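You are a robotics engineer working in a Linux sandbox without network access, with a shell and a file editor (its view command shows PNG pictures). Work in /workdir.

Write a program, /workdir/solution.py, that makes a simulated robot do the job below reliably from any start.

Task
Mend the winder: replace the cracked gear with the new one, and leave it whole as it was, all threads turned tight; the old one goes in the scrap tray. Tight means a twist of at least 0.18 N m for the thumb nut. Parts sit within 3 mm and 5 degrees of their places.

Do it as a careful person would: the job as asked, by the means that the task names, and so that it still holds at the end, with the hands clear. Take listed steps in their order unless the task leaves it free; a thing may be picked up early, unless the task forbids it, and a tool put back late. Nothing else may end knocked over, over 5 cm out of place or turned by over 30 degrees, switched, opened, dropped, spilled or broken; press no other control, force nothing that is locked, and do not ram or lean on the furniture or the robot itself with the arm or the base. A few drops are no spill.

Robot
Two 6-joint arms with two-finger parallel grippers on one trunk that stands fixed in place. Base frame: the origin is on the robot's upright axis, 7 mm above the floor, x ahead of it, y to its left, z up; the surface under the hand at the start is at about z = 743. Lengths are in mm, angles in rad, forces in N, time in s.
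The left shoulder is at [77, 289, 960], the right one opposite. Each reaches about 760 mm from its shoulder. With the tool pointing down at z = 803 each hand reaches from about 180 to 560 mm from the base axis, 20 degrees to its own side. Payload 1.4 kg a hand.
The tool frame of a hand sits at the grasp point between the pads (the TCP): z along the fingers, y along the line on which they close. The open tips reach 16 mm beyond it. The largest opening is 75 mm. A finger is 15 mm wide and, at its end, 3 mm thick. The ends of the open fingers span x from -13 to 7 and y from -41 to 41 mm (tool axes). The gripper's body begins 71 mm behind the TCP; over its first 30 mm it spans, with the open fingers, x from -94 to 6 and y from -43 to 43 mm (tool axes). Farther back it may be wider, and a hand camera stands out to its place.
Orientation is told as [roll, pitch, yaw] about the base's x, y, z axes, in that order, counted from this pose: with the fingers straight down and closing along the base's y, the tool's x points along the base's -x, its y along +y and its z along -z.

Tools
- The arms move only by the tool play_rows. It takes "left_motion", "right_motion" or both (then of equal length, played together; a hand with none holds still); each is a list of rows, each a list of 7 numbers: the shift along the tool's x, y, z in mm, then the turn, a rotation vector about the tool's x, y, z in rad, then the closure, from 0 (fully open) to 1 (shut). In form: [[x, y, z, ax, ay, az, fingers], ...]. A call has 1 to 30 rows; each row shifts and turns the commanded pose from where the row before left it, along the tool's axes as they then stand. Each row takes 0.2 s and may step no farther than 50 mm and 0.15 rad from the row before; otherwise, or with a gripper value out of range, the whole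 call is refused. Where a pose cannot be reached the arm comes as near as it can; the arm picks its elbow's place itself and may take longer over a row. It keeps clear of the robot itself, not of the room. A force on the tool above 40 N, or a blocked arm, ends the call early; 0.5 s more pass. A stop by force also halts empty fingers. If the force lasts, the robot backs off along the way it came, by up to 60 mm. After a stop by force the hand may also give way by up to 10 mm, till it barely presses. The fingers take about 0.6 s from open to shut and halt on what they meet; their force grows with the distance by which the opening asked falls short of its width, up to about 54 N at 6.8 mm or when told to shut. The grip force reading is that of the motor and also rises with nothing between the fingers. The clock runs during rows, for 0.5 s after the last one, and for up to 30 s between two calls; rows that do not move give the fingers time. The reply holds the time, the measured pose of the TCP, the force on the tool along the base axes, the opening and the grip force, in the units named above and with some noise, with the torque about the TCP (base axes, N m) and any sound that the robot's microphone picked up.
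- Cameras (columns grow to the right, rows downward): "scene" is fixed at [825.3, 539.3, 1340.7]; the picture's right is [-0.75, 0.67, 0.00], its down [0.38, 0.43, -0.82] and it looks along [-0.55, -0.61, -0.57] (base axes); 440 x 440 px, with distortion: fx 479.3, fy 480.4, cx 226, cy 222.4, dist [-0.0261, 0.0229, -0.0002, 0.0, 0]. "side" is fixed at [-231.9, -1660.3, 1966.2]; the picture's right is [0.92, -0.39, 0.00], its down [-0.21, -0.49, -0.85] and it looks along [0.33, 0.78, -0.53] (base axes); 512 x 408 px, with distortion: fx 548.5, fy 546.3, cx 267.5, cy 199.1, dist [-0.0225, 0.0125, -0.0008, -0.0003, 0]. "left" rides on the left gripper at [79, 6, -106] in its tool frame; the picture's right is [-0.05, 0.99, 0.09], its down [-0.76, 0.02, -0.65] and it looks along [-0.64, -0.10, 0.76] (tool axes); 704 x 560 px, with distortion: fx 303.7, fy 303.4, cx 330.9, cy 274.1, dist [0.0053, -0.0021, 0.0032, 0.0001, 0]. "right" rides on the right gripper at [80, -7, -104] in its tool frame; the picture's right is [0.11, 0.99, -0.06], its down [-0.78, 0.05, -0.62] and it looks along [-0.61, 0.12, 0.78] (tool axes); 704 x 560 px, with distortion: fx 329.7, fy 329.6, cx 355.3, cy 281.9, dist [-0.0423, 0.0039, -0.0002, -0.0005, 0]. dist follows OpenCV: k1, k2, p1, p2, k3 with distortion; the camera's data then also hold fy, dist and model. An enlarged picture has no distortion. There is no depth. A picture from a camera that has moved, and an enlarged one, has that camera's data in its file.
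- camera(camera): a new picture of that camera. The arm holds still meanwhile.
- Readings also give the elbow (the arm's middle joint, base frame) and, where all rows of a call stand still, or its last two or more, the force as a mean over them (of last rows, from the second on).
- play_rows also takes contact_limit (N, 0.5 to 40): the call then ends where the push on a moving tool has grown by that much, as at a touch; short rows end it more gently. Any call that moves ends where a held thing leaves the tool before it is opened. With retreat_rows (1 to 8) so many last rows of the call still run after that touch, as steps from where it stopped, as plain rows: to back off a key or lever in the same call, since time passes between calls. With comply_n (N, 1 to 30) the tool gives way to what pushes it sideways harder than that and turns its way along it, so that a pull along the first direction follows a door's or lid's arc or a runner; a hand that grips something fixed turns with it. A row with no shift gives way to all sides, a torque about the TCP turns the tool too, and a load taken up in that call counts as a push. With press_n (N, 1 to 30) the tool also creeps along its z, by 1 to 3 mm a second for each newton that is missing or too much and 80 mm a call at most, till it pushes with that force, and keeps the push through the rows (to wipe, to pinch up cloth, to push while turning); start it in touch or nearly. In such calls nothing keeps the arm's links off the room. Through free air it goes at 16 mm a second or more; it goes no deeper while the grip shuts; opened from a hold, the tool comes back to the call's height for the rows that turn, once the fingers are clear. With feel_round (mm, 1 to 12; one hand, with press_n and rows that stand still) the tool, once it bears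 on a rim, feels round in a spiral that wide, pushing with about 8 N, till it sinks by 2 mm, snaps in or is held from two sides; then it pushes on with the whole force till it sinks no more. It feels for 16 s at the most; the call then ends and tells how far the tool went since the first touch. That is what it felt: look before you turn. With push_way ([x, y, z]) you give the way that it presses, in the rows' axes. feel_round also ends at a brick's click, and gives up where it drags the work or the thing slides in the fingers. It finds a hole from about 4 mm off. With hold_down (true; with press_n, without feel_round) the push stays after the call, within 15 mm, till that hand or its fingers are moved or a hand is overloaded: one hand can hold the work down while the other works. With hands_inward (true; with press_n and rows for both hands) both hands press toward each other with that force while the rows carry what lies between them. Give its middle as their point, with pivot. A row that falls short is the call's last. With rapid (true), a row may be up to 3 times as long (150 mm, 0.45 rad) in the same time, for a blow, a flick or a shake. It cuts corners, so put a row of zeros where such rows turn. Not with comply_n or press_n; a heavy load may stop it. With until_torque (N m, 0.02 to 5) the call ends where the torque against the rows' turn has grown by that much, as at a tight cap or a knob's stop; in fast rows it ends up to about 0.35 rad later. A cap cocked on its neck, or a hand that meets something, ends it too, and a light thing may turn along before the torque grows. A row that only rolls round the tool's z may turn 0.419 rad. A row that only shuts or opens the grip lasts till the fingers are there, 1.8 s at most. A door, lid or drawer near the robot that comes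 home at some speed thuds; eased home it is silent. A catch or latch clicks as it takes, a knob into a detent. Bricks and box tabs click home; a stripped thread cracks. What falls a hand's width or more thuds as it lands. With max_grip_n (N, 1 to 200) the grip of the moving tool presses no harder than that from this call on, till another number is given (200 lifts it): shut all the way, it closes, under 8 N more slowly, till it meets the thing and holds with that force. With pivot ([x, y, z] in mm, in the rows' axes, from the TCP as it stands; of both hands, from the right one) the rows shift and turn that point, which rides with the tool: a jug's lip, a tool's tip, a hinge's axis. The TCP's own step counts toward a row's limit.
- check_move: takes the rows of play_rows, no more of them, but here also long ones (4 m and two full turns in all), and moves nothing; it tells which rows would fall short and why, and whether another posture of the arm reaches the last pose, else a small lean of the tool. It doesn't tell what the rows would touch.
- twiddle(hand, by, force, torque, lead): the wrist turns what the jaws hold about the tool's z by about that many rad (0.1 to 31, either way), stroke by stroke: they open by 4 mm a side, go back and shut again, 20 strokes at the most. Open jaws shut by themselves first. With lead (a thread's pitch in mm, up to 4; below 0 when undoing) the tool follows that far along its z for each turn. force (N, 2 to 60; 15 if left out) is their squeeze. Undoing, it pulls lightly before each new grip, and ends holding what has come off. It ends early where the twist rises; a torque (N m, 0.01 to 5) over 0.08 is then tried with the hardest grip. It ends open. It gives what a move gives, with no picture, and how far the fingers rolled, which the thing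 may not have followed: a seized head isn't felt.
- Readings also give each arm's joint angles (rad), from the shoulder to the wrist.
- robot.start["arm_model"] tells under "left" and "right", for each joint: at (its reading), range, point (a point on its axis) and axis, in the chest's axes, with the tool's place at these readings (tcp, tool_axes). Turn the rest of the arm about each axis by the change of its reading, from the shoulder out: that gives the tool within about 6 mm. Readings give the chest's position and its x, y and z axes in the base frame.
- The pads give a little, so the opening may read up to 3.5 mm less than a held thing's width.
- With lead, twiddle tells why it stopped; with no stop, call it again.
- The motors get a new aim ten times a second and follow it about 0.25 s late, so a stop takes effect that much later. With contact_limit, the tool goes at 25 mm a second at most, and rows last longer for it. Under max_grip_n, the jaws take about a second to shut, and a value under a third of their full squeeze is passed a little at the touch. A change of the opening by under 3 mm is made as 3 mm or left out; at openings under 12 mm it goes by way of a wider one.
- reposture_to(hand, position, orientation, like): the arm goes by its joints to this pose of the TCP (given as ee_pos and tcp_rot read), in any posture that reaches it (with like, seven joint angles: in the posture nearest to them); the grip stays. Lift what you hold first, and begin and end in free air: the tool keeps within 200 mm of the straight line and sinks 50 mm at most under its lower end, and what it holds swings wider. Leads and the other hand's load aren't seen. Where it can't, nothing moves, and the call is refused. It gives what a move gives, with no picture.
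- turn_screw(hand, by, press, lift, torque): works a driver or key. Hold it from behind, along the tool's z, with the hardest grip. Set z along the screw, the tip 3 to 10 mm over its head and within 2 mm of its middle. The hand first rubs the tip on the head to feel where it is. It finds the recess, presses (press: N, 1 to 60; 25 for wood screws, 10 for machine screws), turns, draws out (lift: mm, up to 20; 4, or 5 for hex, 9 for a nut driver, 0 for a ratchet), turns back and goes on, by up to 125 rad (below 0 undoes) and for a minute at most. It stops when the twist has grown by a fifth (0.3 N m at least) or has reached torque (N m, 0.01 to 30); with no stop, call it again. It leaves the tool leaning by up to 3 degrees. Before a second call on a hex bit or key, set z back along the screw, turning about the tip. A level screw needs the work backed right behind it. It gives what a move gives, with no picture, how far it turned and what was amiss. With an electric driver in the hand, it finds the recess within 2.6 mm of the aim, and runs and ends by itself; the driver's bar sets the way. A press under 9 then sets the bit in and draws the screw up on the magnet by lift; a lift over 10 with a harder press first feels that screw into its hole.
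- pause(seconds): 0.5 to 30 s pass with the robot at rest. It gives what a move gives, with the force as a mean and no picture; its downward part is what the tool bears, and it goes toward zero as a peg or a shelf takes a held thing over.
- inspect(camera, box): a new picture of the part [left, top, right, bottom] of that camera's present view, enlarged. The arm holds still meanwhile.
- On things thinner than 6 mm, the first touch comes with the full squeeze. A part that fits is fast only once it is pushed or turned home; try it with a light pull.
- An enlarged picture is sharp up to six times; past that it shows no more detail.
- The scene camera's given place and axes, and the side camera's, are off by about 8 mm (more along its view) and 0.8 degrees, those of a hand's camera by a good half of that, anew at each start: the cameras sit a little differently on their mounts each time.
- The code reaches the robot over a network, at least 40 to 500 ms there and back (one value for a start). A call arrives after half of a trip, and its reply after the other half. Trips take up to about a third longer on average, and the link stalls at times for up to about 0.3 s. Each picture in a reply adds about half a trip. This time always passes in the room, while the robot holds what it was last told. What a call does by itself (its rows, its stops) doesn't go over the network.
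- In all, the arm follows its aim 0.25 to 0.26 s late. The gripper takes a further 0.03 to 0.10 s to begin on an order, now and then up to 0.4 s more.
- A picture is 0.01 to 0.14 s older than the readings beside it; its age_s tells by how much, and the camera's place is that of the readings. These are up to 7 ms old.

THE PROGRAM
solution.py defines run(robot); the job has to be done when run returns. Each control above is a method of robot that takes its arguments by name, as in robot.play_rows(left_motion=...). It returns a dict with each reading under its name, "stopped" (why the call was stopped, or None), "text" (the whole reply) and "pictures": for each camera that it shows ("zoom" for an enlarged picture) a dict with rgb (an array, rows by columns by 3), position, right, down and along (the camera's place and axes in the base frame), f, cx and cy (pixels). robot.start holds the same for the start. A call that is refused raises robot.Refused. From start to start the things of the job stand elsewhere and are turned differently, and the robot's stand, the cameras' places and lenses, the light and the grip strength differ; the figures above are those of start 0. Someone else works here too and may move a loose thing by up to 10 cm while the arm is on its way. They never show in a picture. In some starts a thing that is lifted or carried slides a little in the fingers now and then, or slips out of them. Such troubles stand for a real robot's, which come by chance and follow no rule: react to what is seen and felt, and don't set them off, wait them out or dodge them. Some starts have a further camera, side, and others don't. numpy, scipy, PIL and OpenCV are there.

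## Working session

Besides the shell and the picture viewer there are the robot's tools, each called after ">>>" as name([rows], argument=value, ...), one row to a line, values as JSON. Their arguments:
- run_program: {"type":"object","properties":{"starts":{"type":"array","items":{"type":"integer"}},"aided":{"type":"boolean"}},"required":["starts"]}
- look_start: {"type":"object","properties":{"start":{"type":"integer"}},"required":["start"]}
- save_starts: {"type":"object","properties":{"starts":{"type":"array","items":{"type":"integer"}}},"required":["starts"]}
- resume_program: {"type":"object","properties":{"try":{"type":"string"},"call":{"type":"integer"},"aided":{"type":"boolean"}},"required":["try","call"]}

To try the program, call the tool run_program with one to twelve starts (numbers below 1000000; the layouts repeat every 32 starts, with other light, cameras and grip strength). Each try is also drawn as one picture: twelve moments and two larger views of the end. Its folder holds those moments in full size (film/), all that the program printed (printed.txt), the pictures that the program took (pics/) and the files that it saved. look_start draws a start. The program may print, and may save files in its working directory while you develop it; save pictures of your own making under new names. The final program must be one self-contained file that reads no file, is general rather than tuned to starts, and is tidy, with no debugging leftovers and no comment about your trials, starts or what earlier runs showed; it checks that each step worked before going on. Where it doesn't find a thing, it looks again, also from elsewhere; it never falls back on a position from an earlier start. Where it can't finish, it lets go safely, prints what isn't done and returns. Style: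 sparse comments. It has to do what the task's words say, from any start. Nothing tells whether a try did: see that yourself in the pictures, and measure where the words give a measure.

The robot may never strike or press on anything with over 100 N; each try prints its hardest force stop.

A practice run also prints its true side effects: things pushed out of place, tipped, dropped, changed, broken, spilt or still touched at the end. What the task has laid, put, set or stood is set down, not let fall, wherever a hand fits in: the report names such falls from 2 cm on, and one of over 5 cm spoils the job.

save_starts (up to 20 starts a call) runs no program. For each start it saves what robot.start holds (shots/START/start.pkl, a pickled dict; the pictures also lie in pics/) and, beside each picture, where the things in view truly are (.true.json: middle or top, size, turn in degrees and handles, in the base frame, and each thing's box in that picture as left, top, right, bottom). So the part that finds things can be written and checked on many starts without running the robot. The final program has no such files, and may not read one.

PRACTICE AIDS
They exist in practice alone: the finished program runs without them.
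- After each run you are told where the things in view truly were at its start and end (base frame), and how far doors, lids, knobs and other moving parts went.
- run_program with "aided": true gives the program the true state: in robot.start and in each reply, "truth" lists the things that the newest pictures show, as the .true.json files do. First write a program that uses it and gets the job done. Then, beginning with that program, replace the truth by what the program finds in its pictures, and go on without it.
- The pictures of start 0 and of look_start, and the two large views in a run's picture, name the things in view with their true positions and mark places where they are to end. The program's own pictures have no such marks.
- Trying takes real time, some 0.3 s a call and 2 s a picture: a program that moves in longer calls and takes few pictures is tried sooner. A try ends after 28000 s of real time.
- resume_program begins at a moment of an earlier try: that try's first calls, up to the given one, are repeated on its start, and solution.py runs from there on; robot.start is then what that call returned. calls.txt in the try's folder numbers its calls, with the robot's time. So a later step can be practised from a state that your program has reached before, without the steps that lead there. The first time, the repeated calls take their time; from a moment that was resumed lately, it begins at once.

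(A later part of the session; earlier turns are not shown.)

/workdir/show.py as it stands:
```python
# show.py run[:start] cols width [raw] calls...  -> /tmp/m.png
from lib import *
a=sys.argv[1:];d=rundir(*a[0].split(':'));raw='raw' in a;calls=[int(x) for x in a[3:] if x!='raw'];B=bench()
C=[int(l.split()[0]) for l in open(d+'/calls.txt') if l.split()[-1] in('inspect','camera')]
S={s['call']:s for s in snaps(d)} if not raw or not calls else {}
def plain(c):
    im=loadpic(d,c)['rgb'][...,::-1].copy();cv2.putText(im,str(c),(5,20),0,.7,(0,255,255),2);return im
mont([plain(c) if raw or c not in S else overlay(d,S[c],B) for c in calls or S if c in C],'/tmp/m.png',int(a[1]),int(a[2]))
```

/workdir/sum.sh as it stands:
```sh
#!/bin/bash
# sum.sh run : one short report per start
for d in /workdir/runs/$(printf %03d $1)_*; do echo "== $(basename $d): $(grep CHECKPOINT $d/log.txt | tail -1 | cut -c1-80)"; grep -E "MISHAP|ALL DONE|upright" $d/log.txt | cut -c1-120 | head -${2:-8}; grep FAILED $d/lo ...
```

>>> run_program(starts=[201,203,204,205,207,196,225,231,234,227,230,235], aided=true)

```text
start 201: the program ran to its end; ended at 1583 s after 629 calls; force stops 0; side effects: none; picture: runs/031_start201/film.png
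truly, at the start (base frame, mm): wool winder base middle [465.0, 7.0, 802.0], turned -97.0 degrees; large gear middle [468.0, 34.0, 793.0], turned -97.0 degrees; new gear middle [486.0, -252.0, 773.0], turned -55.0 degrees; gear bridge middle [465.0, 7.0, 793.0], turned -97.0 degrees; crank middle [468.0, 34.0, 818.0], turned -97.0 degrees; winding cone middle [459.0, -48.0, 842.0], turned -97.0 degrees; thumb nut middle [477.0, 108.0, 807.0], turned -97.0 degrees; cracked gear middle [462.0, -48.0, 793.0], turned -97.0 degrees; scrap tray top [528.0, 228.0, 760.0], turned -85.0 degrees; scrap tray middle [528.0, 228.0, 770.0], turned -85.0 degrees; pen cap middle [574.0, -482.0, 763.0], turned -18.0 degrees; felt pen middle [593.0, -423.0, 762.0], turned -18.0 degrees
truly, at the end (base frame, mm): wool winder base middle [465.0, 7.0, 802.0], turned -97.0 degrees; large gear middle [468.0, 34.0, 793.0], turned -97.0 degrees; new gear middle [458.0, -47.0, 793.0], turned -99.0 degrees; gear bridge middle [466.0, 8.0, 793.0], turned -97.0 degrees; crank middle [469.0, 34.0, 818.0], turned -97.0 degrees; winding cone middle [458.0, -46.0, 842.0], turned -99.0 degrees; thumb nut middle [477.0, 109.0, 807.0], turned 14.0 degrees; cracked gear middle [528.0, 229.0, 777.0], turned -40.0 degrees; scrap tray top [528.0, 228.0, 760.0], turned -85.0 degrees; scrap tray middle [528.0, 228.0, 770.0], turned -85.0 degrees; pen cap middle [574.0, -482.0, 764.0], turned -18.0 degrees; felt pen middle [593.0, -423.0, 762.0], turned -18.0 degrees; fabric swatch middle [686.0, 347.0, 757.0], its own corners [[604.0, 392.0, 757.0], [608.0, 304.0, 757.0], [767.0, 304.0, 757.0], [763.0, 392.0, 757.0]], 100% lying open
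truly, parts that move: stitch length dial turns from 0 (shut) to 200 (open) degrees: 100 at the start, 100 to 100 on the way, 100 at the end; stitch width dial turns from 0 (shut) to 88 (open) degrees: 0 at the start, 0 to 0 on the way, 0 at the end; needle position dial turns from 0 (shut) to 48 (open) degrees: 24 at the start, 24 to 24 on the way, 24 at the end; thread tension dial turns from 0 (shut) to 110 (open) degrees: 41.1 at the start, 41.1 to 41.1 on the way, 41.1 at the end; sewing pedal turns from 0 (shut) to 12 (open) degrees: -0 at the start, -0 to -0 on the way, -0 at the end; power switch slides from 0 (shut) to 9 (open) mm: -0 at the start, -0 to -0 on the way, -0 at the end

start 203: the program ran to its end; ended at 1290 s after 569 calls; force stops 0; side effects: none; picture: runs/031_start203/film.png
truly, at the start (base frame, mm): wool winder base middle [396.0, -23.0, 786.0], turned -88.0 degrees; large gear middle [394.0, 4.0, 777.0], turned -88.0 degrees; new gear middle [497.0, -278.0, 757.0], turned -98.0 degrees; gear bridge middle [396.0, -23.0, 777.0], turned -88.0 degrees; crank middle [394.0, 4.0, 802.0], turned -88.0 degrees; winding cone middle [398.0, -78.0, 826.0], turned -88.0 degrees; thumb nut middle [392.0, 79.0, 791.0], turned -88.0 degrees; cracked gear middle [401.0, -78.0, 777.0], turned -88.0 degrees; scrap tray top [467.0, 239.0, 744.0], turned -100.0 degrees; scrap tray middle [467.0, 239.0, 754.0], turned -100.0 degrees; leaflet middle [642.0, -76.0, 873.0], turned -86.0 degrees
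truly, at the end (base frame, mm): wool winder base middle [396.0, -23.0, 786.0], turned -88.0 degrees; large gear middle [395.0, 4.0, 777.0], turned -88.0 degrees; new gear middle [398.0, -77.0, 777.0], turned -86.0 degrees; gear bridge middle [396.0, -22.0, 777.0], turned -88.0 degrees; crank middle [395.0, 4.0, 803.0], turned -88.0 degrees; winding cone middle [398.0, -77.0, 826.0], turned -86.0 degrees; thumb nut middle [392.0, 79.0, 791.0], turned 30.0 degrees; cracked gear middle [471.0, 239.0, 761.0], turned -56.0 degrees; scrap tray top [467.0, 239.0, 744.0], turned -100.0 degrees; scrap tray middle [467.0, 239.0, 754.0], turned -100.0 degrees; felt pen middle [618.0, -399.0, 747.0], turned -8.0 degrees; pen cap middle [610.0, -460.0, 748.0], turned -8.0 degrees; fabric swatch middle [611.0, 345.0, 741.0], its own corners [[525.0, 383.0, 741.0], [537.0, 295.0, 741.0], [696.0, 310.0, 741.0], [684.0, 398.0, 741.0]], 100% lying open; fabric swatch middle [602.0, 474.0, 742.0], its own corners [[523.0, 525.0, 741.0], [521.0, 436.0, 743.0], [680.0, 427.0, 741.0], [681.0, 514.0, 741.0]], 100% lying open
truly, parts that move: reverse lever slides from 0 (shut) to 20 (open) mm: -0 at the start, -0 to -0 on the way, -0 at the end; stitch selector dial turns from 0 (shut) to 180 (open) degrees: 60 at the start, 60 to 60 on the way, 60 at the end; bobbin cover slides from 0 (shut) to 32 (open) mm: 0 at the start, 0 to 0 on the way, 0 at the end; needle position dial turns from 0 (shut) to 48 (open) degrees: 24 at the start, 24 to 24 on the way, 24 at the end; thread tension dial turns from 0 (shut) to 110 (open) degrees: 41.1 at the start, 41.1 to 41.1 on the way, 41.1 at the end; sewing pedal turns from 0 (shut) to 12 (open) degrees: -0 at the start, -0 to -0 on the way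, -0 at the end

start 204: the program ran to its end; ended at 1132 s after 431 calls; force stops 0; side effects: winder nut is still touched; picture: runs/031_start204/film.png
truly, at the start (base frame, mm): wool winder base middle [366.0, 5.0, 795.0], turned -46.0 degrees; large gear middle [347.0, 25.0, 786.0], turned -46.0 degrees; new gear middle [615.0, -103.0, 766.0], turned -36.0 degrees; gear bridge middle [366.0, 5.0, 787.0], turned -46.0 degrees; crank middle [347.0, 24.0, 812.0], turned -46.0 degrees; winding cone middle [404.0, -34.0, 836.0], turned -46.0 degrees; thumb nut middle [295.0, 78.0, 801.0], turned -46.0 degrees; cracked gear middle [406.0, -32.0, 786.0], turned -46.0 degrees; scrap tray top [254.0, 195.0, 754.0], turned -41.0 degrees; scrap tray middle [254.0, 195.0, 764.0], turned -41.0 degrees; leaflet middle [566.0, 157.0, 883.0], turned -46.0 degrees; thread tension dial middle [612.0, 298.0, 1020.0], turned to 41.1 degrees (shut 0.0, open 110.0); bobbin middle [443.0, 383.0, 760.0], turned -46.0 degrees; empty bobbin middle [410.0, 418.0, 760.0], turned -46.0 degrees; empty bobbin middle [377.0, 452.0, 760.0], turned -46.0 degrees; fabric swatch middle [271.0, 461.0, 750.0], its own corners [[181.0, 434.0, 750.0], [247.0, 375.0, 750.0], [358.0, 488.0, 750.0], [293.0, 547.0, 750.0]], 100% lying open
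truly, at the end (base frame, mm): wool winder base middle [259.0, 44.0, 850.0], turned -79.0 degrees; large gear middle [255.0, 71.0, 856.0], turned -79.0 degrees; new gear middle [268.0, 3.0, 814.0], turned -79.0 degrees; gear bridge middle [260.0, 48.0, 843.0], turned -80.0 degrees; crank middle [382.0, 145.0, 770.0], turned 67.0 degrees; winding cone middle [506.0, -136.0, 794.0], turned -68.0 degrees; thumb nut middle [242.0, 124.0, 913.0], turned -178.0 degrees; cracked gear middle [257.0, 195.0, 770.0], turned 3.0 degrees; scrap tray top [254.0, 195.0, 754.0], turned -41.0 degrees; scrap tray middle [254.0, 195.0, 764.0], turned -41.0 degrees; leaflet middle [566.0, 157.0, 883.0], turned -46.0 degrees; bobbin middle [443.0, 383.0, 760.0], turned -46.0 degrees; empty bobbin middle [410.0, 418.0, 760.0], turned -46.0 degrees; fabric swatch middle [271.0, 461.0, 750.0], its own corners [[181.0, 434.0, 750.0], [247.0, 375.0, 750.0], [358.0, 488.0, 750.0], [293.0, 547.0, 750.0]], 100% lying open; bobbin tray middle [425.0, 432.0, 756.0], turned -46.0 degrees; bobbin middle [474.0, 412.0, 760.0], turned -46.0 degrees
truly, parts that move: thread tension dial turns from 0 (shut) to 110 (open) degrees: 41.1 at the start, 41.1 to 41.1 on the way, 41.1 at the end; reverse lever slides from 0 (shut) to 20 (open) mm: -0 at the start, -0 to -0 on the way, -0 at the end; stitch selector dial turns from 0 (shut) to 180 (open) degrees: 60 at the start, 60 to 60 on the way, 60 at the end; needle position dial turns from 0 (shut) to 48 (open) degrees: 24 at the start, 24 to 24 on the way, 24 at the end; stitch length dial turns from 0 (shut) to 200 (open) degrees: 100 at the start, 100 to 100 on the way, 100 at the end

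start 205: the program ran to its end; ended at 1703 s after 700 calls; force stops 0; side effects: none; picture: runs/031_start205/film.png
truly, at the start (base frame, mm): wool winder base middle [383.0, -115.0, 799.0], turned -73.0 degrees; large gear middle [375.0, -89.0, 790.0], turned -73.0 degrees; new gear middle [507.0, -309.0, 770.0], turned -61.0 degrees; gear bridge middle [383.0, -115.0, 790.0], turned -73.0 degrees; crank middle [374.0, -89.0, 815.0], turned -73.0 degrees; winding cone middle [399.0, -167.0, 839.0], turned -73.0 degrees; thumb nut middle [352.0, -18.0, 804.0], turned -73.0 degrees; cracked gear middle [402.0, -166.0, 790.0], turned -73.0 degrees; scrap tray top [275.0, 116.0, 757.0], turned -68.0 degrees; scrap tray middle [275.0, 116.0, 767.0], turned -68.0 degrees; leaflet middle [582.0, -19.0, 886.0], turned -58.0 degrees; thread take-up lever middle [618.0, 140.0, 1025.0], slid to 0.0 (shut 0.0, open 34.0); bobbin middle [510.0, 228.0, 763.0], turned -58.0 degrees; empty bobbin middle [484.0, 268.0, 763.0], turned -58.0 degrees; fabric swatch middle [357.0, 339.0, 754.0], its own corners [[264.0, 332.0, 753.0], [315.0, 260.0, 753.0], [448.0, 348.0, 754.0], [397.0, 419.0, 753.0]], 100% lying open; thread tension dial middle [657.0, 110.0, 1023.0], turned to 41.1 degrees (shut 0.0, open 110.0)
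truly, at the end (base frame, mm): wool winder base middle [391.0, -113.0, 799.0], turned -65.0 degrees; large gear middle [380.0, -88.0, 790.0], turned -65.0 degrees; new gear middle [415.0, -163.0, 790.0], turned -66.0 degrees; gear bridge middle [392.0, -113.0, 790.0], turned -65.0 degrees; crank middle [380.0, -88.0, 815.0], turned -65.0 degrees; winding cone middle [415.0, -163.0, 839.0], turned -66.0 degrees; thumb nut middle [347.0, -21.0, 804.0], turned 40.0 degrees; cracked gear middle [280.0, 120.0, 774.0], turned -23.0 degrees; scrap tray top [275.0, 116.0, 757.0], turned -68.0 degrees; fabric swatch middle [288.0, 449.0, 754.0], its own corners [[195.0, 456.0, 754.0], [235.0, 377.0, 755.0], [379.0, 443.0, 754.0], [340.0, 521.0, 754.0]], 100% lying open; fabric swatch middle [357.0, 339.0, 754.0], its own corners [[264.0, 332.0, 753.0], [315.0, 260.0, 753.0], [448.0, 348.0, 754.0], [397.0, 419.0, 753.0]], 100% lying open; empty bobbin middle [459.0, 309.0, 763.0], turned -58.0 degrees; tailor chalk middle [421.0, 506.0, 757.0], turned 22.0 degrees; tailor chalk middle [325.0, 571.0, 757.0], turned -83.0 degrees; thimble middle [498.0, 441.0, 764.0], turned -64.0 degrees; bobbin tray middle [502.0, 279.0, 759.0], turned -58.0 degrees
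truly, parts that move: thread take-up lever slides from 0 (shut) to 34 (open) mm: 0 at the start, 0 to 0 on the way, 0 at the end; thread tension dial turns from 0 (shut) to 110 (open) degrees: 41.1 at the start, 41.1 to 41.1 on the way, 41.1 at the end; stitch selector dial turns from 0 (shut) to 180 (open) degrees: 60 at the start, 60 to 60 on the way, 60 at the end; needle position dial turns from 0 (shut) to 48 (open) degrees: 24 at the start, 24 to 24 on the way, 24 at the end; stitch width dial turns from 0 (shut) to 88 (open) degrees: 0 at the start, 0 to 0 on the way, 0 at the end; sewing pedal turns from 0 (shut) to 12 (open) degrees: -0 at the start, -0 to -0 on the way, -0 at the end

start 207: the program ran to its end; ended at 669 s after 293 calls; force stops 0; side effects: winder worn is still touched; picture: runs/031_start207/film.png
truly, at the start (base frame, mm): wool winder base middle [469.0, -36.0, 790.0], turned -79.0 degrees; large gear middle [464.0, -10.0, 781.0], turned -79.0 degrees; new gear middle [585.0, -205.0, 761.0], turned -101.0 degrees; gear bridge middle [469.0, -36.0, 782.0], turned -79.0 degrees; crank middle [463.0, -10.0, 807.0], turned -79.0 degrees; winding cone middle [479.0, -90.0, 831.0], turned -79.0 degrees; thumb nut middle [449.0, 64.0, 796.0], turned -79.0 degrees; cracked gear middle [483.0, -89.0, 781.0], turned -79.0 degrees; scrap tray top [558.0, 287.0, 749.0], turned -77.0 degrees; scrap tray middle [558.0, 287.0, 759.0], turned -77.0 degrees; leaflet middle [701.0, 11.0, 877.0], turned -83.0 degrees
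truly, at the end (base frame, mm): wool winder base middle [469.0, -36.0, 790.0], turned -79.0 degrees; large gear middle [463.0, -10.0, 781.0], turned -79.0 degrees; new gear middle [585.0, -205.0, 761.0], turned -101.0 degrees; gear bridge middle [444.0, 230.0, 749.0], turned -49.0 degrees; crank middle [462.0, -233.0, 765.0], turned -102.0 degrees; winding cone middle [497.0, -333.0, 789.0], turned -110.0 degrees; thumb nut middle [411.0, 150.0, 755.0], turned -137.0 degrees; cracked gear middle [559.0, 288.0, 768.0], turned -32.0 degrees; scrap tray top [558.0, 287.0, 749.0], turned -77.0 degrees; scrap tray middle [558.0, 287.0, 759.0], turned -77.0 degrees; fabric swatch middle [647.0, 431.0, 745.0], its own corners [[558.0, 463.0, 745.0], [575.0, 376.0, 745.0], [733.0, 400.0, 745.0], [716.0, 487.0, 745.0]], 100% lying open; empty bobbin middle [732.0, 313.0, 755.0], turned -83.0 degrees; bobbin middle [738.0, 266.0, 755.0], turned -83.0 degrees; empty bobbin middle [726.0, 361.0, 755.0], turned -83.0 degrees; bobbin tray middle [753.0, 315.0, 751.0], turned -83.0 degrees; bobbin middle [774.0, 318.0, 755.0], turned -83.0 degrees
truly, parts that move: thread take-up lever slides from 0 (shut) to 34 (open) mm: 0 at the start, 0 to 0 on the way, 0 at the end; stitch selector dial turns from 0 (shut) to 180 (open) degrees: 60 at the start, 60 to 60 on the way, 60 at the end; stitch length dial turns from 0 (shut) to 200 (open) degrees: 100 at the start, 100 to 100 on the way, 100 at the end; reverse lever slides from 0 (shut) to 20 (open) mm: -0 at the start, -0 to -0 on the way, -0 at the end; stitch width dial turns from 0 (shut) to 88 (open) degrees: 0 at the start, 0 to 0 on the way, 0 at the end; sewing pedal turns from 0 (shut) to 12 (open) degrees: -0 at the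 start, -0 to -0 on the way, -0 at the end; bobbin cover slides from 0 (shut) to 32 (open) mm: 0 at the start, 0 to 0 on the way, 0 at the end

start 196: the program ran to its end; ended at 1607 s after 732 calls; force stops 0; side effects: none; picture: runs/031_start196/film.png
truly, at the start (base frame, mm): wool winder base middle [446.0, -27.0, 794.0], turned -45.0 degrees; large gear middle [427.0, -8.0, 785.0], turned -45.0 degrees; new gear middle [687.0, -202.0, 765.0], turned -46.0 degrees; gear bridge middle [446.0, -27.0, 785.0], turned -45.0 degrees; crank middle [426.0, -8.0, 810.0], turned -45.0 degrees; winding cone middle [484.0, -66.0, 834.0], turned -45.0 degrees; thumb nut middle [374.0, 45.0, 799.0], turned -45.0 degrees; cracked gear middle [487.0, -64.0, 785.0], turned -45.0 degrees; scrap tray top [316.0, 164.0, 752.0], turned -41.0 degrees; scrap tray middle [316.0, 164.0, 762.0], turned -41.0 degrees; fabric swatch middle [352.0, 380.0, 749.0], its own corners [[262.0, 353.0, 748.0], [328.0, 294.0, 748.0], [439.0, 408.0, 749.0], [373.0, 467.0, 748.0]], 100% lying open; leaflet middle [647.0, 78.0, 881.0], turned -46.0 degrees; bobbin middle [524.0, 303.0, 758.0], turned -46.0 degrees; empty bobbin middle [491.0, 337.0, 758.0], turned -46.0 degrees; thread take-up lever middle [649.0, 240.0, 1020.0], slid to 0.0 (shut 0.0, open 34.0); empty bobbin middle [457.0, 372.0, 758.0], turned -46.0 degrees
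truly, at the end (base frame, mm): wool winder base middle [446.0, -26.0, 794.0], turned -45.0 degrees; large gear middle [427.0, -7.0, 785.0], turned -46.0 degrees; new gear middle [484.0, -65.0, 785.0], turned -43.0 degrees; gear bridge middle [446.0, -26.0, 785.0], turned -46.0 degrees; crank middle [427.0, -7.0, 810.0], turned -46.0 degrees; winding cone middle [485.0, -65.0, 834.0], turned -43.0 degrees; thumb nut middle [374.0, 46.0, 799.0], turned -47.0 degrees; cracked gear middle [318.0, 164.0, 769.0], turned 4.0 degrees; scrap tray top [316.0, 164.0, 752.0], turned -41.0 degrees; fabric swatch middle [352.0, 380.0, 749.0], its own corners [[262.0, 353.0, 748.0], [328.0, 294.0, 748.0], [439.0, 408.0, 749.0], [373.0, 467.0, 748.0]], 100% lying open; fabric swatch middle [261.0, 472.0, 749.0], its own corners [[168.0, 460.0, 749.0], [224.0, 391.0, 750.0], [351.0, 486.0, 749.0], [296.0, 554.0, 749.0]], 100% lying open; empty bobbin middle [457.0, 372.0, 758.0], turned -46.0 degrees; tailor chalk middle [361.0, 562.0, 752.0], turned 13.0 degrees; bobbin middle [487.0, 402.0, 758.0], turned -46.0 degrees; empty bobbin middle [491.0, 337.0, 758.0], turned -46.0 degrees; scrap tray middle [316.0, 164.0, 762.0], turned -41.0 degrees
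truly, parts that move: thread take-up lever slides from 0 (shut) to 34 (open) mm: 0 at the start, 0 to 0 on the way, 0 at the end; bobbin cover slides from 0 (shut) to 32 (open) mm: 0 at the start, 0 to 0 on the way, 0 at the end; needle bar slides from 0 (shut) to 26 (open) mm: 0 at the start, 0 to 0 on the way, 0 at the end; thread tension dial turns from 0 (shut) to 110 (open) degrees: 41.1 at the start, 41.1 to 41.1 on the way, 41.1 at the end; presser foot slides from 0 (shut) to 9 (open) mm: 8 at the start, 8 to 8 on the way, 8 at the end; needle position dial turns from 0 (shut) to 48 (open) degrees: 24 at the start, 24 to 24 on the way, 24 at the end; reverse lever slides from 0 (shut) to 20 (open) mm: -0 at the start, -0 to -0 on the way, -0 at the end

start 225: the program ran to its end; ended at 1385 s after 605 calls; force stops 0; side effects: none; picture: runs/031_start225/film.png
truly, at the start (base frame, mm): wool winder base middle [452.0, -223.0, 792.0], turned -68.0 degrees; large gear middle [442.0, -198.0, 783.0], turned -68.0 degrees; new gear middle [547.0, -363.0, 763.0], turned -84.0 degrees; gear bridge middle [452.0, -223.0, 784.0], turned -68.0 degrees; crank middle [441.0, -198.0, 809.0], turned -68.0 degrees; winding cone middle [472.0, -274.0, 833.0], turned -68.0 degrees; thumb nut middle [413.0, -129.0, 798.0], turned -68.0 degrees; cracked gear middle [475.0, -273.0, 783.0], turned -68.0 degrees; scrap tray top [306.0, 84.0, 751.0], turned -57.0 degrees; scrap tray middle [306.0, 84.0, 761.0], turned -57.0 degrees; leaflet middle [612.0, -77.0, 879.0], turned -55.0 degrees; thread take-up lever middle [641.0, 83.0, 1019.0], slid to 0.0 (shut 0.0, open 34.0); fabric swatch middle [372.0, 270.0, 747.0], its own corners [[279.0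, 259.0, 747.0], [334.0, 190.0, 747.0], [462.0, 283.0, 747.0], [408.0, 352.0, 747.0]], 100% lying open; bobbin middle [529.0, 166.0, 756.0], turned -55.0 degrees; empty bobbin middle [502.0, 205.0, 756.0], turned -55.0 degrees; empty bobbin middle [475.0, 245.0, 756.0], turned -55.0 degrees
truly, at the end (base frame, mm): wool winder base middle [451.0, -223.0, 792.0], turned -68.0 degrees; large gear middle [441.0, -198.0, 783.0], turned -68.0 degrees; new gear middle [472.0, -273.0, 783.0], turned -67.0 degrees; gear bridge middle [450.0, -223.0, 784.0], turned -68.0 degrees; crank middle [441.0, -197.0, 809.0], turned -68.0 degrees; winding cone middle [472.0, -273.0, 833.0], turned -67.0 degrees; thumb nut middle [412.0, -128.0, 798.0], turned 98.0 degrees; cracked gear middle [313.0, 88.0, 767.0], turned -12.0 degrees; scrap tray top [306.0, 84.0, 751.0], turned -57.0 degrees; fabric swatch middle [298.0, 377.0, 748.0], its own corners [[204.0, 380.0, 748.0], [248.0, 303.0, 749.0], [389.0, 375.0, 747.0], [347.0, 451.0, 747.0]], 100% lying open; tailor chalk middle [288.0, 519.0, 750.0], turned -44.0 degrees; fabric swatch middle [372.0, 270.0, 747.0], its own corners [[279.0, 259.0, 747.0], [334.0, 190.0, 747.0], [462.0, 283.0, 747.0], [408.0, 352.0, 747.0]], 100% lying open; ruler middle [261.0, 573.0, 748.0], turned 35.0 degrees; empty bobbin middle [475.0, 245.0, 756.0], turned -55.0 degrees; thread spool middle [539.0, 509.0, 785.0], turned 150.0 degrees; thread spool middle [513.0, 552.0, 785.0], turned -131.0 degrees
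truly, parts that move: thread take-up lever slides from 0 (shut) to 34 (open) mm: 0 at the start, 0 to 0 on the way, 0 at the end; thread tension dial turns from 0 (shut) to 110 (open) degrees: 41.1 at the start, 41.1 to 41.1 on the way, 41.1 at the end; reverse lever slides from 0 (shut) to 20 (open) mm: -0 at the start, -0 to -0 on the way, -0 at the end

start 231: the program ran to its end; ended at 1411 s after 603 calls; force stops 0; side effects: none; picture: runs/031_start231/film.png
truly, at the start (base frame, mm): wool winder base middle [440.0, -82.0, 792.0], turned -39.0 degrees; large gear middle [419.0, -66.0, 783.0], turned -39.0 degrees; new gear middle [633.0, -223.0, 763.0], turned -94.0 degrees; gear bridge middle [440.0, -82.0, 783.0], turned -39.0 degrees; crank middle [419.0, -66.0, 808.0], turned -39.0 degrees; winding cone middle [483.0, -117.0, 832.0], turned -39.0 degrees; thumb nut middle [361.0, -19.0, 797.0], turned -39.0 degrees; cracked gear middle [485.0, -114.0, 783.0], turned -39.0 degrees; scrap tray top [279.0, 155.0, 750.0], turned -40.0 degrees; scrap tray middle [279.0, 155.0, 760.0], turned -40.0 degrees; fabric swatch middle [375.0, 345.0, 747.0], its own corners [[283.0, 325.0, 747.0], [345.0, 261.0, 747.0], [464.0, 367.0, 747.0], [403.0, 430.0, 747.0]], 100% lying open; leaflet middle [648.0, 23.0, 879.0], turned -50.0 degrees; bobbin middle [541.0, 257.0, 756.0], turned -50.0 degrees; thread take-up lever middle [661.0, 184.0, 1018.0], slid to 0.0 (shut 0.0, open 34.0); empty bobbin middle [511.0, 293.0, 756.0], turned -50.0 degrees; empty bobbin middle [480.0, 330.0, 756.0], turned -50.0 degrees
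truly, at the end (base frame, mm): wool winder base middle [440.0, -82.0, 792.0], turned -39.0 degrees; large gear middle [419.0, -65.0, 783.0], turned -39.0 degrees; new gear middle [482.0, -117.0, 783.0], turned -41.0 degrees; gear bridge middle [440.0, -82.0, 783.0], turned -39.0 degrees; crank middle [418.0, -65.0, 808.0], turned -39.0 degrees; winding cone middle [482.0, -117.0, 832.0], turned -41.0 degrees; thumb nut middle [361.0, -18.0, 797.0], turned 117.0 degrees; scrap tray top [279.0, 155.0, 750.0], turned -40.0 degrees; fabric swatch middle [291.0, 444.0, 748.0], its own corners [[198.0, 438.0, 747.0], [248.0, 366.0, 748.0], [382.0, 452.0, 747.0], [332.0, 523.0, 747.0]], 100% lying open; fabric swatch middle [375.0, 345.0, 747.0], its own corners [[283.0, 325.0, 747.0], [345.0, 261.0, 747.0], [464.0, 367.0, 747.0], [403.0, 430.0, 747.0]], 100% lying open; empty bobbin middle [480.0, 330.0, 756.0], turned -50.0 degrees; scrap tray middle [279.0, 155.0, 760.0], turned -40.0 degrees; bobbin middle [511.0, 357.0, 756.0], turned -50.0 degrees; ruler middle [229.0, 615.0, 748.0], turned 34.0 degrees; empty bobbin middle [511.0, 293.0, 756.0], turned -50.0 degrees; thimble middle [527.0, 427.0, 757.0], turned -86.0 degrees
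truly, parts that move: thread take-up lever slides from 0 (shut) to 34 (open) mm: 0 at the start, 0 to 0 on the way, 0 at the end; bobbin cover slides from 0 (shut) to 32 (open) mm: 0 at the start, 0 to 0 on the way, 0 at the end

start 234: the program ran to its end; ended at 1393 s after 602 calls; force stops 0; side effects: none; picture: runs/031_start234/film.png
truly, at the start (base frame, mm): wool winder base middle [389.0, -90.0, 797.0], turned -70.0 degrees; large gear middle [379.0, -64.0, 788.0], turned -70.0 degrees; new gear middle [552.0, -296.0, 768.0], turned -71.0 degrees; gear bridge middle [389.0, -90.0, 789.0], turned -70.0 degrees; crank middle [379.0, -64.0, 814.0], turned -70.0 degrees; winding cone middle [408.0, -141.0, 838.0], turned -70.0 degrees; thumb nut middle [353.0, 6.0, 803.0], turned -70.0 degrees; cracked gear middle [411.0, -140.0, 788.0], turned -70.0 degrees; scrap tray top [282.0, 138.0, 756.0], turned -53.0 degrees; scrap tray middle [282.0, 138.0, 766.0], turned -53.0 degrees; leaflet middle [596.0, -24.0, 884.0], turned -56.0 degrees; fabric swatch middle [361.0, 327.0, 752.0], its own corners [[267.0, 318.0, 752.0], [321.0, 247.0, 752.0], [451.0, 339.0, 752.0], [398.0, 409.0, 752.0]], 100% lying open; thread take-up lever middle [628.0, 136.0, 1024.0], slid to 0.0 (shut 0.0, open 34.0); bobbin middle [516.0, 221.0, 761.0], turned -56.0 degrees; empty bobbin middle [490.0, 260.0, 761.0], turned -56.0 degrees; empty bobbin middle [463.0, 300.0, 761.0], turned -56.0 degrees
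truly, at the end (base frame, mm): wool winder base middle [389.0, -89.0, 797.0], turned -70.0 degrees; large gear middle [379.0, -64.0, 788.0], turned -73.0 degrees; new gear middle [408.0, -141.0, 788.0], turned -57.0 degrees; gear bridge middle [389.0, -89.0, 789.0], turned -70.0 degrees; crank middle [379.0, -64.0, 814.0], turned -73.0 degrees; winding cone middle [408.0, -141.0, 838.0], turned -57.0 degrees; thumb nut middle [354.0, 7.0, 803.0], turned 108.0 degrees; cracked gear middle [284.0, 139.0, 772.0], turned -8.0 degrees; scrap tray top [282.0, 138.0, 756.0], turned -53.0 degrees; fabric swatch middle [289.0, 435.0, 753.0], its own corners [[195.0, 439.0, 753.0], [237.0, 362.0, 754.0], [380.0, 432.0, 752.0], [338.0, 509.0, 752.0]], 100% lying open; fabric swatch middle [361.0, 327.0, 752.0], its own corners [[267.0, 318.0, 752.0], [321.0, 247.0, 752.0], [451.0, 339.0, 752.0], [398.0, 409.0, 752.0]], 100% lying open; empty bobbin middle [463.0, 300.0, 761.0], turned -56.0 degrees; bobbin middle [497.0, 324.0, 761.0], turned -56.0 degrees; scrap tray middle [282.0, 138.0, 766.0], turned -53.0 degrees; empty bobbin middle [490.0, 260.0, 761.0], turned -56.0 degrees; bobbin tray middle [507.0, 272.0, 758.0], turned -56.0 degrees
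truly, parts that move: thread take-up lever slides from 0 (shut) to 34 (open) mm: 0 at the start, 0 to 0 on the way, 0 at the end; bobbin cover slides from 0 (shut) to 32 (open) mm: 0 at the start, 0 to 0 on the way, 0 at the end; stitch length dial turns from 0 (shut) to 200 (open) degrees: 100 at the start, 100 to 100 on the way, 100 at the end; needle position dial turns from 0 (shut) to 48 (open) degrees: 24 at the start, 24 to 24 on the way, 24 at the end; thread tension dial turns from 0 (shut) to 110 (open) degrees: 41.1 at the start, 41.1 to 41.1 on the way, 41.1 at the end

start 227: the program ran to its end; ended at 1419 s after 625 calls; force stops 0; side effects: none; picture: runs/031_start227/film.png
truly, at the start (base frame, mm): wool winder base middle [489.0, 44.0, 799.0], turned -72.0 degrees; large gear middle [481.0, 70.0, 790.0], turned -72.0 degrees; new gear middle [593.0, -201.0, 770.0], turned -94.0 degrees; gear bridge middle [489.0, 44.0, 791.0], turned -72.0 degrees; crank middle [480.0, 70.0, 816.0], turned -72.0 degrees; winding cone middle [506.0, -8.0, 840.0], turned -72.0 degrees; thumb nut middle [457.0, 141.0, 805.0], turned -72.0 degrees; cracked gear middle [509.0, -7.0, 790.0], turned -72.0 degrees; scrap tray top [475.0, 315.0, 758.0], turned -53.0 degrees; scrap tray middle [475.0, 315.0, 768.0], turned -53.0 degrees
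truly, at the end (base frame, mm): wool winder base middle [489.0, 45.0, 799.0], turned -72.0 degrees; large gear middle [480.0, 70.0, 790.0], turned -72.0 degrees; new gear middle [506.0, -7.0, 790.0], turned -70.0 degrees; gear bridge middle [488.0, 44.0, 791.0], turned -72.0 degrees; crank middle [480.0, 70.0, 816.0], turned -72.0 degrees; winding cone middle [506.0, -7.0, 840.0], turned -68.0 degrees; thumb nut middle [457.0, 142.0, 805.0], turned 51.0 degrees; cracked gear middle [488.0, 317.0, 774.0], turned -53.0 degrees; scrap tray top [475.0, 315.0, 758.0], turned -53.0 degrees; scrap tray middle [475.0, 315.0, 768.0], turned -53.0 degrees; fabric swatch middle [653.0, 436.0, 754.0], its own corners [[562.0, 463.0, 754.0], [586.0, 377.0, 754.0], [741.0, 413.0, 754.0], [718.0, 498.0, 754.0]], 100% lying open; fabric swatch middle [626.0, 563.0, 755.0], its own corners [[541.0, 603.0, 755.0], [551.0, 515.0, 756.0], [710.0, 526.0, 755.0], [700.0, 613.0, 755.0]], 100% lying open
truly, parts that move: stitch length dial turns from 0 (shut) to 200 (open) degrees: 100 at the start, 100 to 100 on the way, 100 at the end; stitch width dial turns from 0 (shut) to 88 (open) degrees: 0 at the start, 0 to 0 on the way, 0 at the end; needle position dial turns from 0 (shut) to 48 (open) degrees: 24 at the start, 24 to 24 on the way, 24 at the end; thread tension dial turns from 0 (shut) to 110 (open) degrees: 41.1 at the start, 41.1 to 41.1 on the way, 41.1 at the end; sewing pedal turns from 0 (shut) to 12 (open) degrees: -0 at the start, -0 to -0 on the way, -0 at the end

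start 230: the program ran to its end; ended at 1499 s after 673 calls; force stops 0; side effects: none; picture: runs/031_start230/film.png
truly, at the start (base frame, mm): wool winder base middle [471.0, 57.0, 794.0], turned -42.0 degrees; large gear middle [451.0, 75.0, 785.0], turned -42.0 degrees; new gear middle [610.0, -103.0, 765.0], turned -35.0 degrees; gear bridge middle [471.0, 57.0, 785.0], turned -42.0 degrees; crank middle [451.0, 75.0, 810.0], turned -42.0 degrees; winding cone middle [512.0, 21.0, 834.0], turned -42.0 degrees; thumb nut middle [395.0, 125.0, 799.0], turned -42.0 degrees; cracked gear middle [514.0, 23.0, 785.0], turned -42.0 degrees; scrap tray top [320.0, 217.0, 752.0], turned -34.0 degrees; scrap tray middle [320.0, 217.0, 762.0], turned -34.0 degrees; thread take-up lever middle [642.0, 332.0, 1020.0], slid to 0.0 (shut 0.0, open 34.0); leaflet middle [651.0, 169.0, 881.0], turned -42.0 degrees; fabric swatch middle [336.0, 451.0, 749.0], its own corners [[248.0, 418.0, 748.0], [317.0, 363.0, 748.0], [421.0, 484.0, 749.0], [351.0, 539.0, 748.0]], 100% lying open; bobbin middle [513.0, 386.0, 758.0], turned -42.0 degrees; empty bobbin middle [477.0, 418.0, 758.0], turned -42.0 degrees; empty bobbin middle [441.0, 450.0, 758.0], turned -42.0 degrees
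truly, at the end (base frame, mm): wool winder base middle [471.0, 58.0, 794.0], turned -42.0 degrees; large gear middle [452.0, 76.0, 785.0], turned -42.0 degrees; new gear middle [513.0, 21.0, 785.0], turned -40.0 degrees; gear bridge middle [472.0, 57.0, 785.0], turned -42.0 degrees; crank middle [452.0, 76.0, 810.0], turned -42.0 degrees; winding cone middle [513.0, 21.0, 834.0], turned -40.0 degrees; thumb nut middle [395.0, 126.0, 799.0], turned 58.0 degrees; cracked gear middle [320.0, 223.0, 769.0], turned -34.0 degrees; scrap tray top [320.0, 217.0, 752.0], turned -34.0 degrees; fabric swatch middle [336.0, 451.0, 749.0], its own corners [[248.0, 418.0, 748.0], [317.0, 363.0, 748.0], [421.0, 484.0, 749.0], [351.0, 539.0, 748.0]], 100% lying open; fabric swatch middle [239.0, 537.0, 749.0], its own corners [[147.0, 518.0, 749.0], [207.0, 453.0, 750.0], [328.0, 557.0, 749.0], [268.0, 621.0, 749.0]], 100% lying open; scrap tray middle [320.0, 217.0, 762.0], turned -34.0 degrees; empty bobbin middle [441.0, 450.0, 758.0], turned -42.0 degrees; thimble middle [412.0, 516.0, 759.0], turned -30.0 degrees; empty bobbin middle [477.0, 418.0, 758.0], turned -42.0 degrees; bobbin middle [469.0, 482.0, 758.0], turned -42.0 degrees
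truly, parts that move: thread take-up lever slides from 0 (shut) to 34 (open) mm: 0 at the start, 0 to 0 on the way, 0 at the end; bobbin cover slides from 0 (shut) to 32 (open) mm: 0 at the start, 0 to 0 on the way, 0 at the end; stitch length dial turns from 0 (shut) to 200 (open) degrees: 100 at the start, 100 to 100 on the way, 100 at the end; needle position dial turns from 0 (shut) to 48 (open) degrees: 24 at the start, 24 to 24 on the way, 24 at the end; thread tension dial turns from 0 (shut) to 110 (open) degrees: 41.1 at the start, 41.1 to 41.1 on the way, 41.1 at the end; feed dog slides from -3 (shut) to 3 (open) mm: -0 at the start, -0 to -0 on the way, -0 at the end

start 235: the program ran to its end; ended at 1331 s after 580 calls; force stops 0; side effects: none; picture: runs/031_start235/film.png
truly, at the start (base frame, mm): wool winder base middle [396.0, -23.0, 790.0], turned -88.0 degrees; large gear middle [394.0, 4.0, 781.0], turned -88.0 degrees; new gear middle [497.0, -278.0, 761.0], turned -98.0 degrees; gear bridge middle [396.0, -23.0, 781.0], turned -88.0 degrees; crank middle [394.0, 4.0, 806.0], turned -88.0 degrees; winding cone middle [398.0, -78.0, 830.0], turned -88.0 degrees; thumb nut middle [392.0, 79.0, 795.0], turned -88.0 degrees; cracked gear middle [401.0, -78.0, 781.0], turned -88.0 degrees; scrap tray top [467.0, 239.0, 748.0], turned -100.0 degrees; scrap tray middle [467.0, 239.0, 758.0], turned -100.0 degrees; leaflet middle [642.0, -76.0, 877.0], turned -86.0 degrees
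truly, at the end (base frame, mm): wool winder base middle [396.0, -22.0, 790.0], turned -88.0 degrees; large gear middle [395.0, 5.0, 781.0], turned -88.0 degrees; new gear middle [398.0, -78.0, 781.0], turned -86.0 degrees; gear bridge middle [396.0, -22.0, 781.0], turned -88.0 degrees; crank middle [395.0, 5.0, 807.0], turned -88.0 degrees; winding cone middle [398.0, -78.0, 830.0], turned -86.0 degrees; thumb nut middle [392.0, 79.0, 795.0], turned 27.0 degrees; cracked gear middle [470.0, 240.0, 765.0], turned -55.0 degrees; scrap tray top [467.0, 239.0, 748.0], turned -100.0 degrees; scrap tray middle [467.0, 239.0, 758.0], turned -100.0 degrees; felt pen middle [618.0, -399.0, 751.0], turned -8.0 degrees; pen cap middle [610.0, -460.0, 752.0], turned -8.0 degrees; fabric swatch middle [611.0, 345.0, 745.0], its own corners [[525.0, 383.0, 745.0], [537.0, 295.0, 745.0], [696.0, 310.0, 745.0], [684.0, 398.0, 745.0]], 100% lying open; fabric swatch middle [602.0, 474.0, 746.0], its own corners [[523.0, 525.0, 745.0], [521.0, 436.0, 747.0], [680.0, 427.0, 745.0], [681.0, 514.0, 745.0]], 100% lying open
truly, parts that move: reverse lever slides from 0 (shut) to 20 (open) mm: -0 at the start, -0 to -0 on the way, -0 at the end; stitch length dial turns from 0 (shut) to 200 (open) degrees: 100 at the start, 100 to 100 on the way, 100 at the end; stitch selector dial turns from 0 (shut) to 180 (open) degrees: 60 at the start, 60 to 60 on the way, 60 at the end; bobbin cover slides from 0 (shut) to 32 (open) mm: 0 at the start, 0 to 0 on the way, 0 at the end; needle position dial turns from 0 (shut) to 48 (open) degrees: 24 at the start, 24 to 24 on the way, 24 at the end; sewing pedal turns from 0 (shut) to 12 (open) degrees: -0 at the start, -0 to -0 on the way, -0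 at the end; thread tension dial turns from 0 (shut) to 110 (open) degrees: 41.1 at the start, 41.1 to 41.1 on the way, 41.1 at the end
```

```bash
cd /workdir; ./sum.sh 31 7 | grep -v "ALL DONE" | cut -c1-150 | head -44; grep -v LEARN runs/031_start204/log.txt | awk '/CHECKPOINT put back the bridge/{f=1} f' | grep -E "START ON|turn|pull|MISHAP|W 0" | cut -c1-200 | tail -n +5 | head -24
```

```text
== 031_start196: [732] CHECKPOINT take the hands clear 2093 1606.8
== 031_start201: [629] CHECKPOINT take the hands clear 2046 1582.6
[280] MISHAP the scrap tray isn't seen
== 031_start203: [569] CHECKPOINT take the hands clear 1743 1289.5
== 031_start204: [374] CHECKPOINT put back the bridge 1225 980.5
[407] MISHAP the thumb nut doesn't take the thread
[412] MISHAP the winder isn't where it was
[420] MISHAP the winder isn't where it was
or: Non-positive determinant (left-handed or null coordinate frame) in rotation matrix 0: [[0. -0. -0.] [-0. 0. 0.] [-0. 0. 0.]].
== 031_start205: [700] CHECKPOINT take the hands clear 2150 1702.6
[509] MISHAP the winder isn't where it was
[580] MISHAP the crank isn't where it was
== 031_start207: [229] CHECKPOINT take off the bridge 702 498.3
[252] MISHAP the scrap tray isn't seen
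[263] MISHAP the scrap tray isn't seen
[269] MISHAP the scrap tray isn't seen
[275] MISHAP the scrap tray isn't seen
[281] MISHAP the scrap tray isn't seen
[287] MISHAP the scrap tray isn't seen
[293] MISHAP the scrap tray isn't seen
^^^^^^^ File "solution.py", line 1914, in persist raise Trouble(mishap) from mishap <run_path>.Trouble: the scrap tray isn't seen
== 031_start225: [605] CHECKPOINT take the hands clear 1840 1384.9
[362] MISHAP the thumb nut isn't seen
== 031_start227: [625] CHECKPOINT take the hands clear 1869 1419.2
[360] MISHAP the thumb nut isn't seen
== 031_start230: [673] CHECKPOINT take the hands clear 1923 1498.8
== 031_start231: [603] CHECKPOINT take the hands clear 1869 1411.0
== 031_start234: [602] CHECKPOINT take the hands clear 1847 1393.1
== 031_start235: [580] CHECKPOINT take the hands clear 1835 1331.1
[405] LOOK left thumb nut True W 0.74 [0.2 -0.2 -0.3 0.1 -0.1 0.3] M 0.62 [0.2 0.2 2.3 0.7 -0.4 0.1] [-102. -1.5 49.3] y92.8 t0.3 TRUE [-103 0 48] y19 t0
[405] START ON thumb nut [-1.12 -0.99 8.28 0.24 0.22 1.18] [-1.5 0.7 0.8]
[406] turn -3.2 True [1.02 0.9 -0.78] 3.098 [-0.16 -0.18 0.04] [-0.5 0. 0.9]
[407] LOOK left thumb nut True W 0.77 [-0.2 -0.4 0.2 -0.1 0.4 -0.1] M 0.63 [0.7 0.7 0.5 2.2 -1.7 -0.6] [-101.8 1.8 49. ] y-90.4 t1.8 TRUE [-103 0 47] y-163 t0
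[407] START ON thumb nut [1.42 1.1 8. 1.28 -1.31 -0.78] [-0.5 0. 0.9]
[407] MISHAP the thumb nut doesn't take the thread
[412] MISHAP the winder isn't where it was
[415] LOOK left winder False W 0.17 [-1.4 -13.1 12.4 0.8 -1.3 -1.6] [0. 0. 0.] y0.0 t0.0 TRUE [408 -33 748] y-43 t19
[417] LOOK left winder True W 0.47 [1.5 1.2 -9.7 -0.1 1.7 0.7] [0. 0. 0.] y0.0 t0.0 TRUE [408 -33 748] y-43 t18
[420] MISHAP the winder isn't where it was
[422] LOOK left winder False W 0.11 [-0.7 0.4 9.2 -0.5 0.2 -0.1] [0. 0. 0.] y0.0 t0.0 TRUE [304 20 747] y-38 t19
[425] LOOK left winder False W 0.30 [6.1 12.5 7.5 0.4 0.6 1.5] [0. 0. 0.] y0.0 t0.0 TRUE [325 62 746] y-44 t31
[427] LOOK left winder False W 0.32 [2.5 1.9 -6.2 -0.7 0.4 0.8] [0. 0. 0.] y0.0 t0.2 TRUE [325 62 746] y-44 t31
[428] LOOK left winder False W 0.34 [5.6 4.7 0.7 1.7 -1.7 2.4] [0. 0. 0.] y0.0 t0.8 TRUE [325 62 746] y-44 t31
[430] LOOK left winder False W 0.02 [-6.7 -2.8 4.5 -0. -0. -0. ] [0. 0. 0.] y0.0 t17.6 TRUE [259 44 741] y-79 t32
[431] FAILED ec(A[:3, :3] @ B[:3, :3].T)] ~~~~~~^^^^^^^^^^^^^^^^^^^^^^^^^ File "solution.py", line 21, in rotvec return Rotation.from_matrix(R[:3, :3]).as_rotvec() ~~~~~~~~~~~~~~~~~~~~^^^^^^^^^^^ File
```

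```bash
cd /workdir && grep -v LEARN runs/031_start207/log.txt | awk '/CHECKPOINT take off the bridge/{f=1} f' | awk '/lift 0/{f=1} f' | cut -c1-190 | head -24
```

```text
[247] lift 0 [-0.16 -0.99 -2.52 0.24 0.25 -0.11]
[248] LOOK left cracked gear True W 0.73 [-0.3 0.2 0.3 -0.1 -0.3 0.1] M 0.52 [-0.6 -0.4 -0.2 -0. 0.4 1. ] [54.6 -0.4 72.7] y1.0 t0.1 TRUE [55 3 72] y1 t0
[251] LOOK left scrap tray False M 0.30 [5.3 3.2 -2.5 -0.8 -0.9 -0.8] [-303.2 330.2 -4.7] y176.7 t2.2
[252] LOOK left scrap tray False M 0.34 [3.9 3.1 -1.9 -0.4 -0.4 -0.9] [-303.2 330.2 -4.7] y176.7 t2.2
[252] MISHAP the scrap tray isn't seen
[254] LOOK left winder False W 0.00 [0. 0. 0. 0. 0. 0.] [0. 0. 0.] y0.0 t0.0 TRUE [469 -36 745] y-79 t0
[255] LOOK left scrap tray False M 0.30 [-2.7 0.5 -2.4 -0.4 1.1 -0.3] [-303.2 330.2 -4.7] y176.7 t2.2 TRUE [-300 149 0] y2 t0
[257] REC scrap tray False [-338. 266. -0.] M 0.09 827
[260] recognise scrap tray 0.84 False [-303.5 147.7 -0.3] y-178.0 t0.3 TRUE [-300 149 0] y2 t0
[260] REC scrap tray True [-244. 177. -0.] M 0.84 835
[262] LOOK left scrap tray False M 0.25 [11.4 -5.2 1.3 -0. -0.9 -2. ] [-303.5 147.7 -0.3] y-178.0 t0.3 TRUE [-300 149 0] y2 t0
[263] LOOK left scrap tray False M 0.36 [-2. -1.2 4.7 0.2 -0.4 -1.1] [-303.5 147.7 -0.3] y-178.0 t0.3 TRUE [-300 149 0] y2 t0
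[263] MISHAP the scrap tray isn't seen
[265] LOOK left winder True W 0.60 [2.2 -4.5 2. 0.2 -0.2 -0.2] [0. 0. 0.] y0.0 t0.0 TRUE [469 -36 745] y-79 t0
[266] LOOK left scrap tray True M 0.84 [1.7 0.2 0.4 -0. -0.1 0.1] [-303.3 149.3 0.1] y-178.0 t0.2 TRUE [-300 149 0] y2 t0
[268] LOOK left scrap tray False M 0.42 [0.8 0.4 3.4 0.4 -0.6 -0.9] [-303.3 149.3 0.1] y-178.0 t0.2 TRUE [-300 149 0] y2 t0
[269] LOOK left scrap tray False M 0.40 [-2.5 -1.4 4. 0.2 -0.4 -1.3] [-303.3 149.3 0.1] y-178.0 t0.2 TRUE [-300 149 0] y2 t0
[269] MISHAP the scrap tray isn't seen
[271] LOOK left winder True W 0.60 [2.2 -4.7 1. 0.2 -0.1 0. ] [0. 0. 0.] y0.0 t0.0 TRUE [469 -36 745] y-79 t0
[272] LOOK left scrap tray True M 0.85 [0.4 -0.4 0.1 -0. -0. -0. ] [-302.8 149.7 0.3] y-178.0 t0.2 TRUE [-300 149 0] y2 t0
[274] LOOK left scrap tray False M 0.36 [-0.3 -0.2 3.8 0.4 -0.5 -0.4] [-302.8 149.7 0.3] y-178.0 t0.2 TRUE [-300 149 0] y2 t0
[275] LOOK left scrap tray False M 0.39 [-2.9 -1.2 4.3 0.2 -0.3 -1. ] [-302.8 149.7 0.3] y-178.0 t0.2 TRUE [-300 149 0] y2 t0
[275] MISHAP the scrap tray isn't seen
[277] LOOK left winder True W 0.59 [1.7 -4.3 0.6 0.2 -0.1 -0. ] [0. 0. 0.] y0.0 t0.0 TRUE [469 -36 745] y-79 t0
```

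```bash
cd /workdir && grep -E "scrap tray" runs/031_start207/log.txt | head -12 | cut -c1-160; grep -E "scrap tray" runs/031_start201/log.txt | awk -F'[][]' '$2>270 && $2<300' | cut -c1-160; ./py show.py 31:207 3 600 251 260 262 263 266 268
```

```text
[22] REC scrap tray False [-132. 2. 0.] M 0.08 47
[24] REC scrap tray False [-279. 157. -0.] M 0.10 52
[26] recognise scrap tray 0.76 False [-303.2 330.2 -4.7] y176.7 t2.2 TRUE [-300 149 0] y2 t0
[26] REC scrap tray True [-292. 259. -0.] M 0.76 56
[233] LOOK left scrap tray True M 0.55 [-3.1 1. -0.7 -0.4 0.6 -0.4] [-304.8 327.3 -5.4] y176.3 t2.6 TRUE [-300 149 0] y2 t0
[251] LOOK left scrap tray False M 0.30 [5.3 3.2 -2.5 -0.8 -0.9 -0.8] [-303.2 330.2 -4.7] y176.7 t2.2
[252] LOOK left scrap tray False M 0.34 [3.9 3.1 -1.9 -0.4 -0.4 -0.9] [-303.2 330.2 -4.7] y176.7 t2.2
[252] MISHAP the scrap tray isn't seen
[255] LOOK left scrap tray False M 0.30 [-2.7 0.5 -2.4 -0.4 1.1 -0.3] [-303.2 330.2 -4.7] y176.7 t2.2 TRUE [-300 149 0] y2 t0
[257] REC scrap tray False [-338. 266. -0.] M 0.09 827
[260] recognise scrap tray 0.84 False [-303.5 147.7 -0.3] y-178.0 t0.3 TRUE [-300 149 0] y2 t0
[260] REC scrap tray True [-244. 177. -0.] M 0.84 835
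[279] LOOK left scrap tray False M 0.34 [-9.7 -2.1 -4. 0.9 1.2 -0.7] [-232.8 50. 5.4] y-167.7 t0.8 TRUE [-227 36 0] y12 t0
[280] LOOK left scrap tray False M 0.11 [-25.2 2.6 3.3 -0. -0.2 -0.2] [-232.8 50. 5.4] y-167.7 t0.8 TRUE [-227 36 0] y12 t0
[280] MISHAP the scrap tray isn't seen
[283] LOOK left scrap tray True M 0.90 [-11.3 -4.8 -4.6 -0.7 1.2 -1.1] [-226.8 39.4 0.8] y-168.8 t0.7 TRUE [-227 36 0] y12 t0
[285] LOOK left scrap tray True M 0.89 [-2.1 3.7 -1. 0.3 -0.1 0.6] [-230.3 36.9 -0.2] y-168.2 t0.4 TRUE [-227 36 0] y12 t0
[295] CHECKPOINT put the cracked gear in the scrap tray 977 760.1
```

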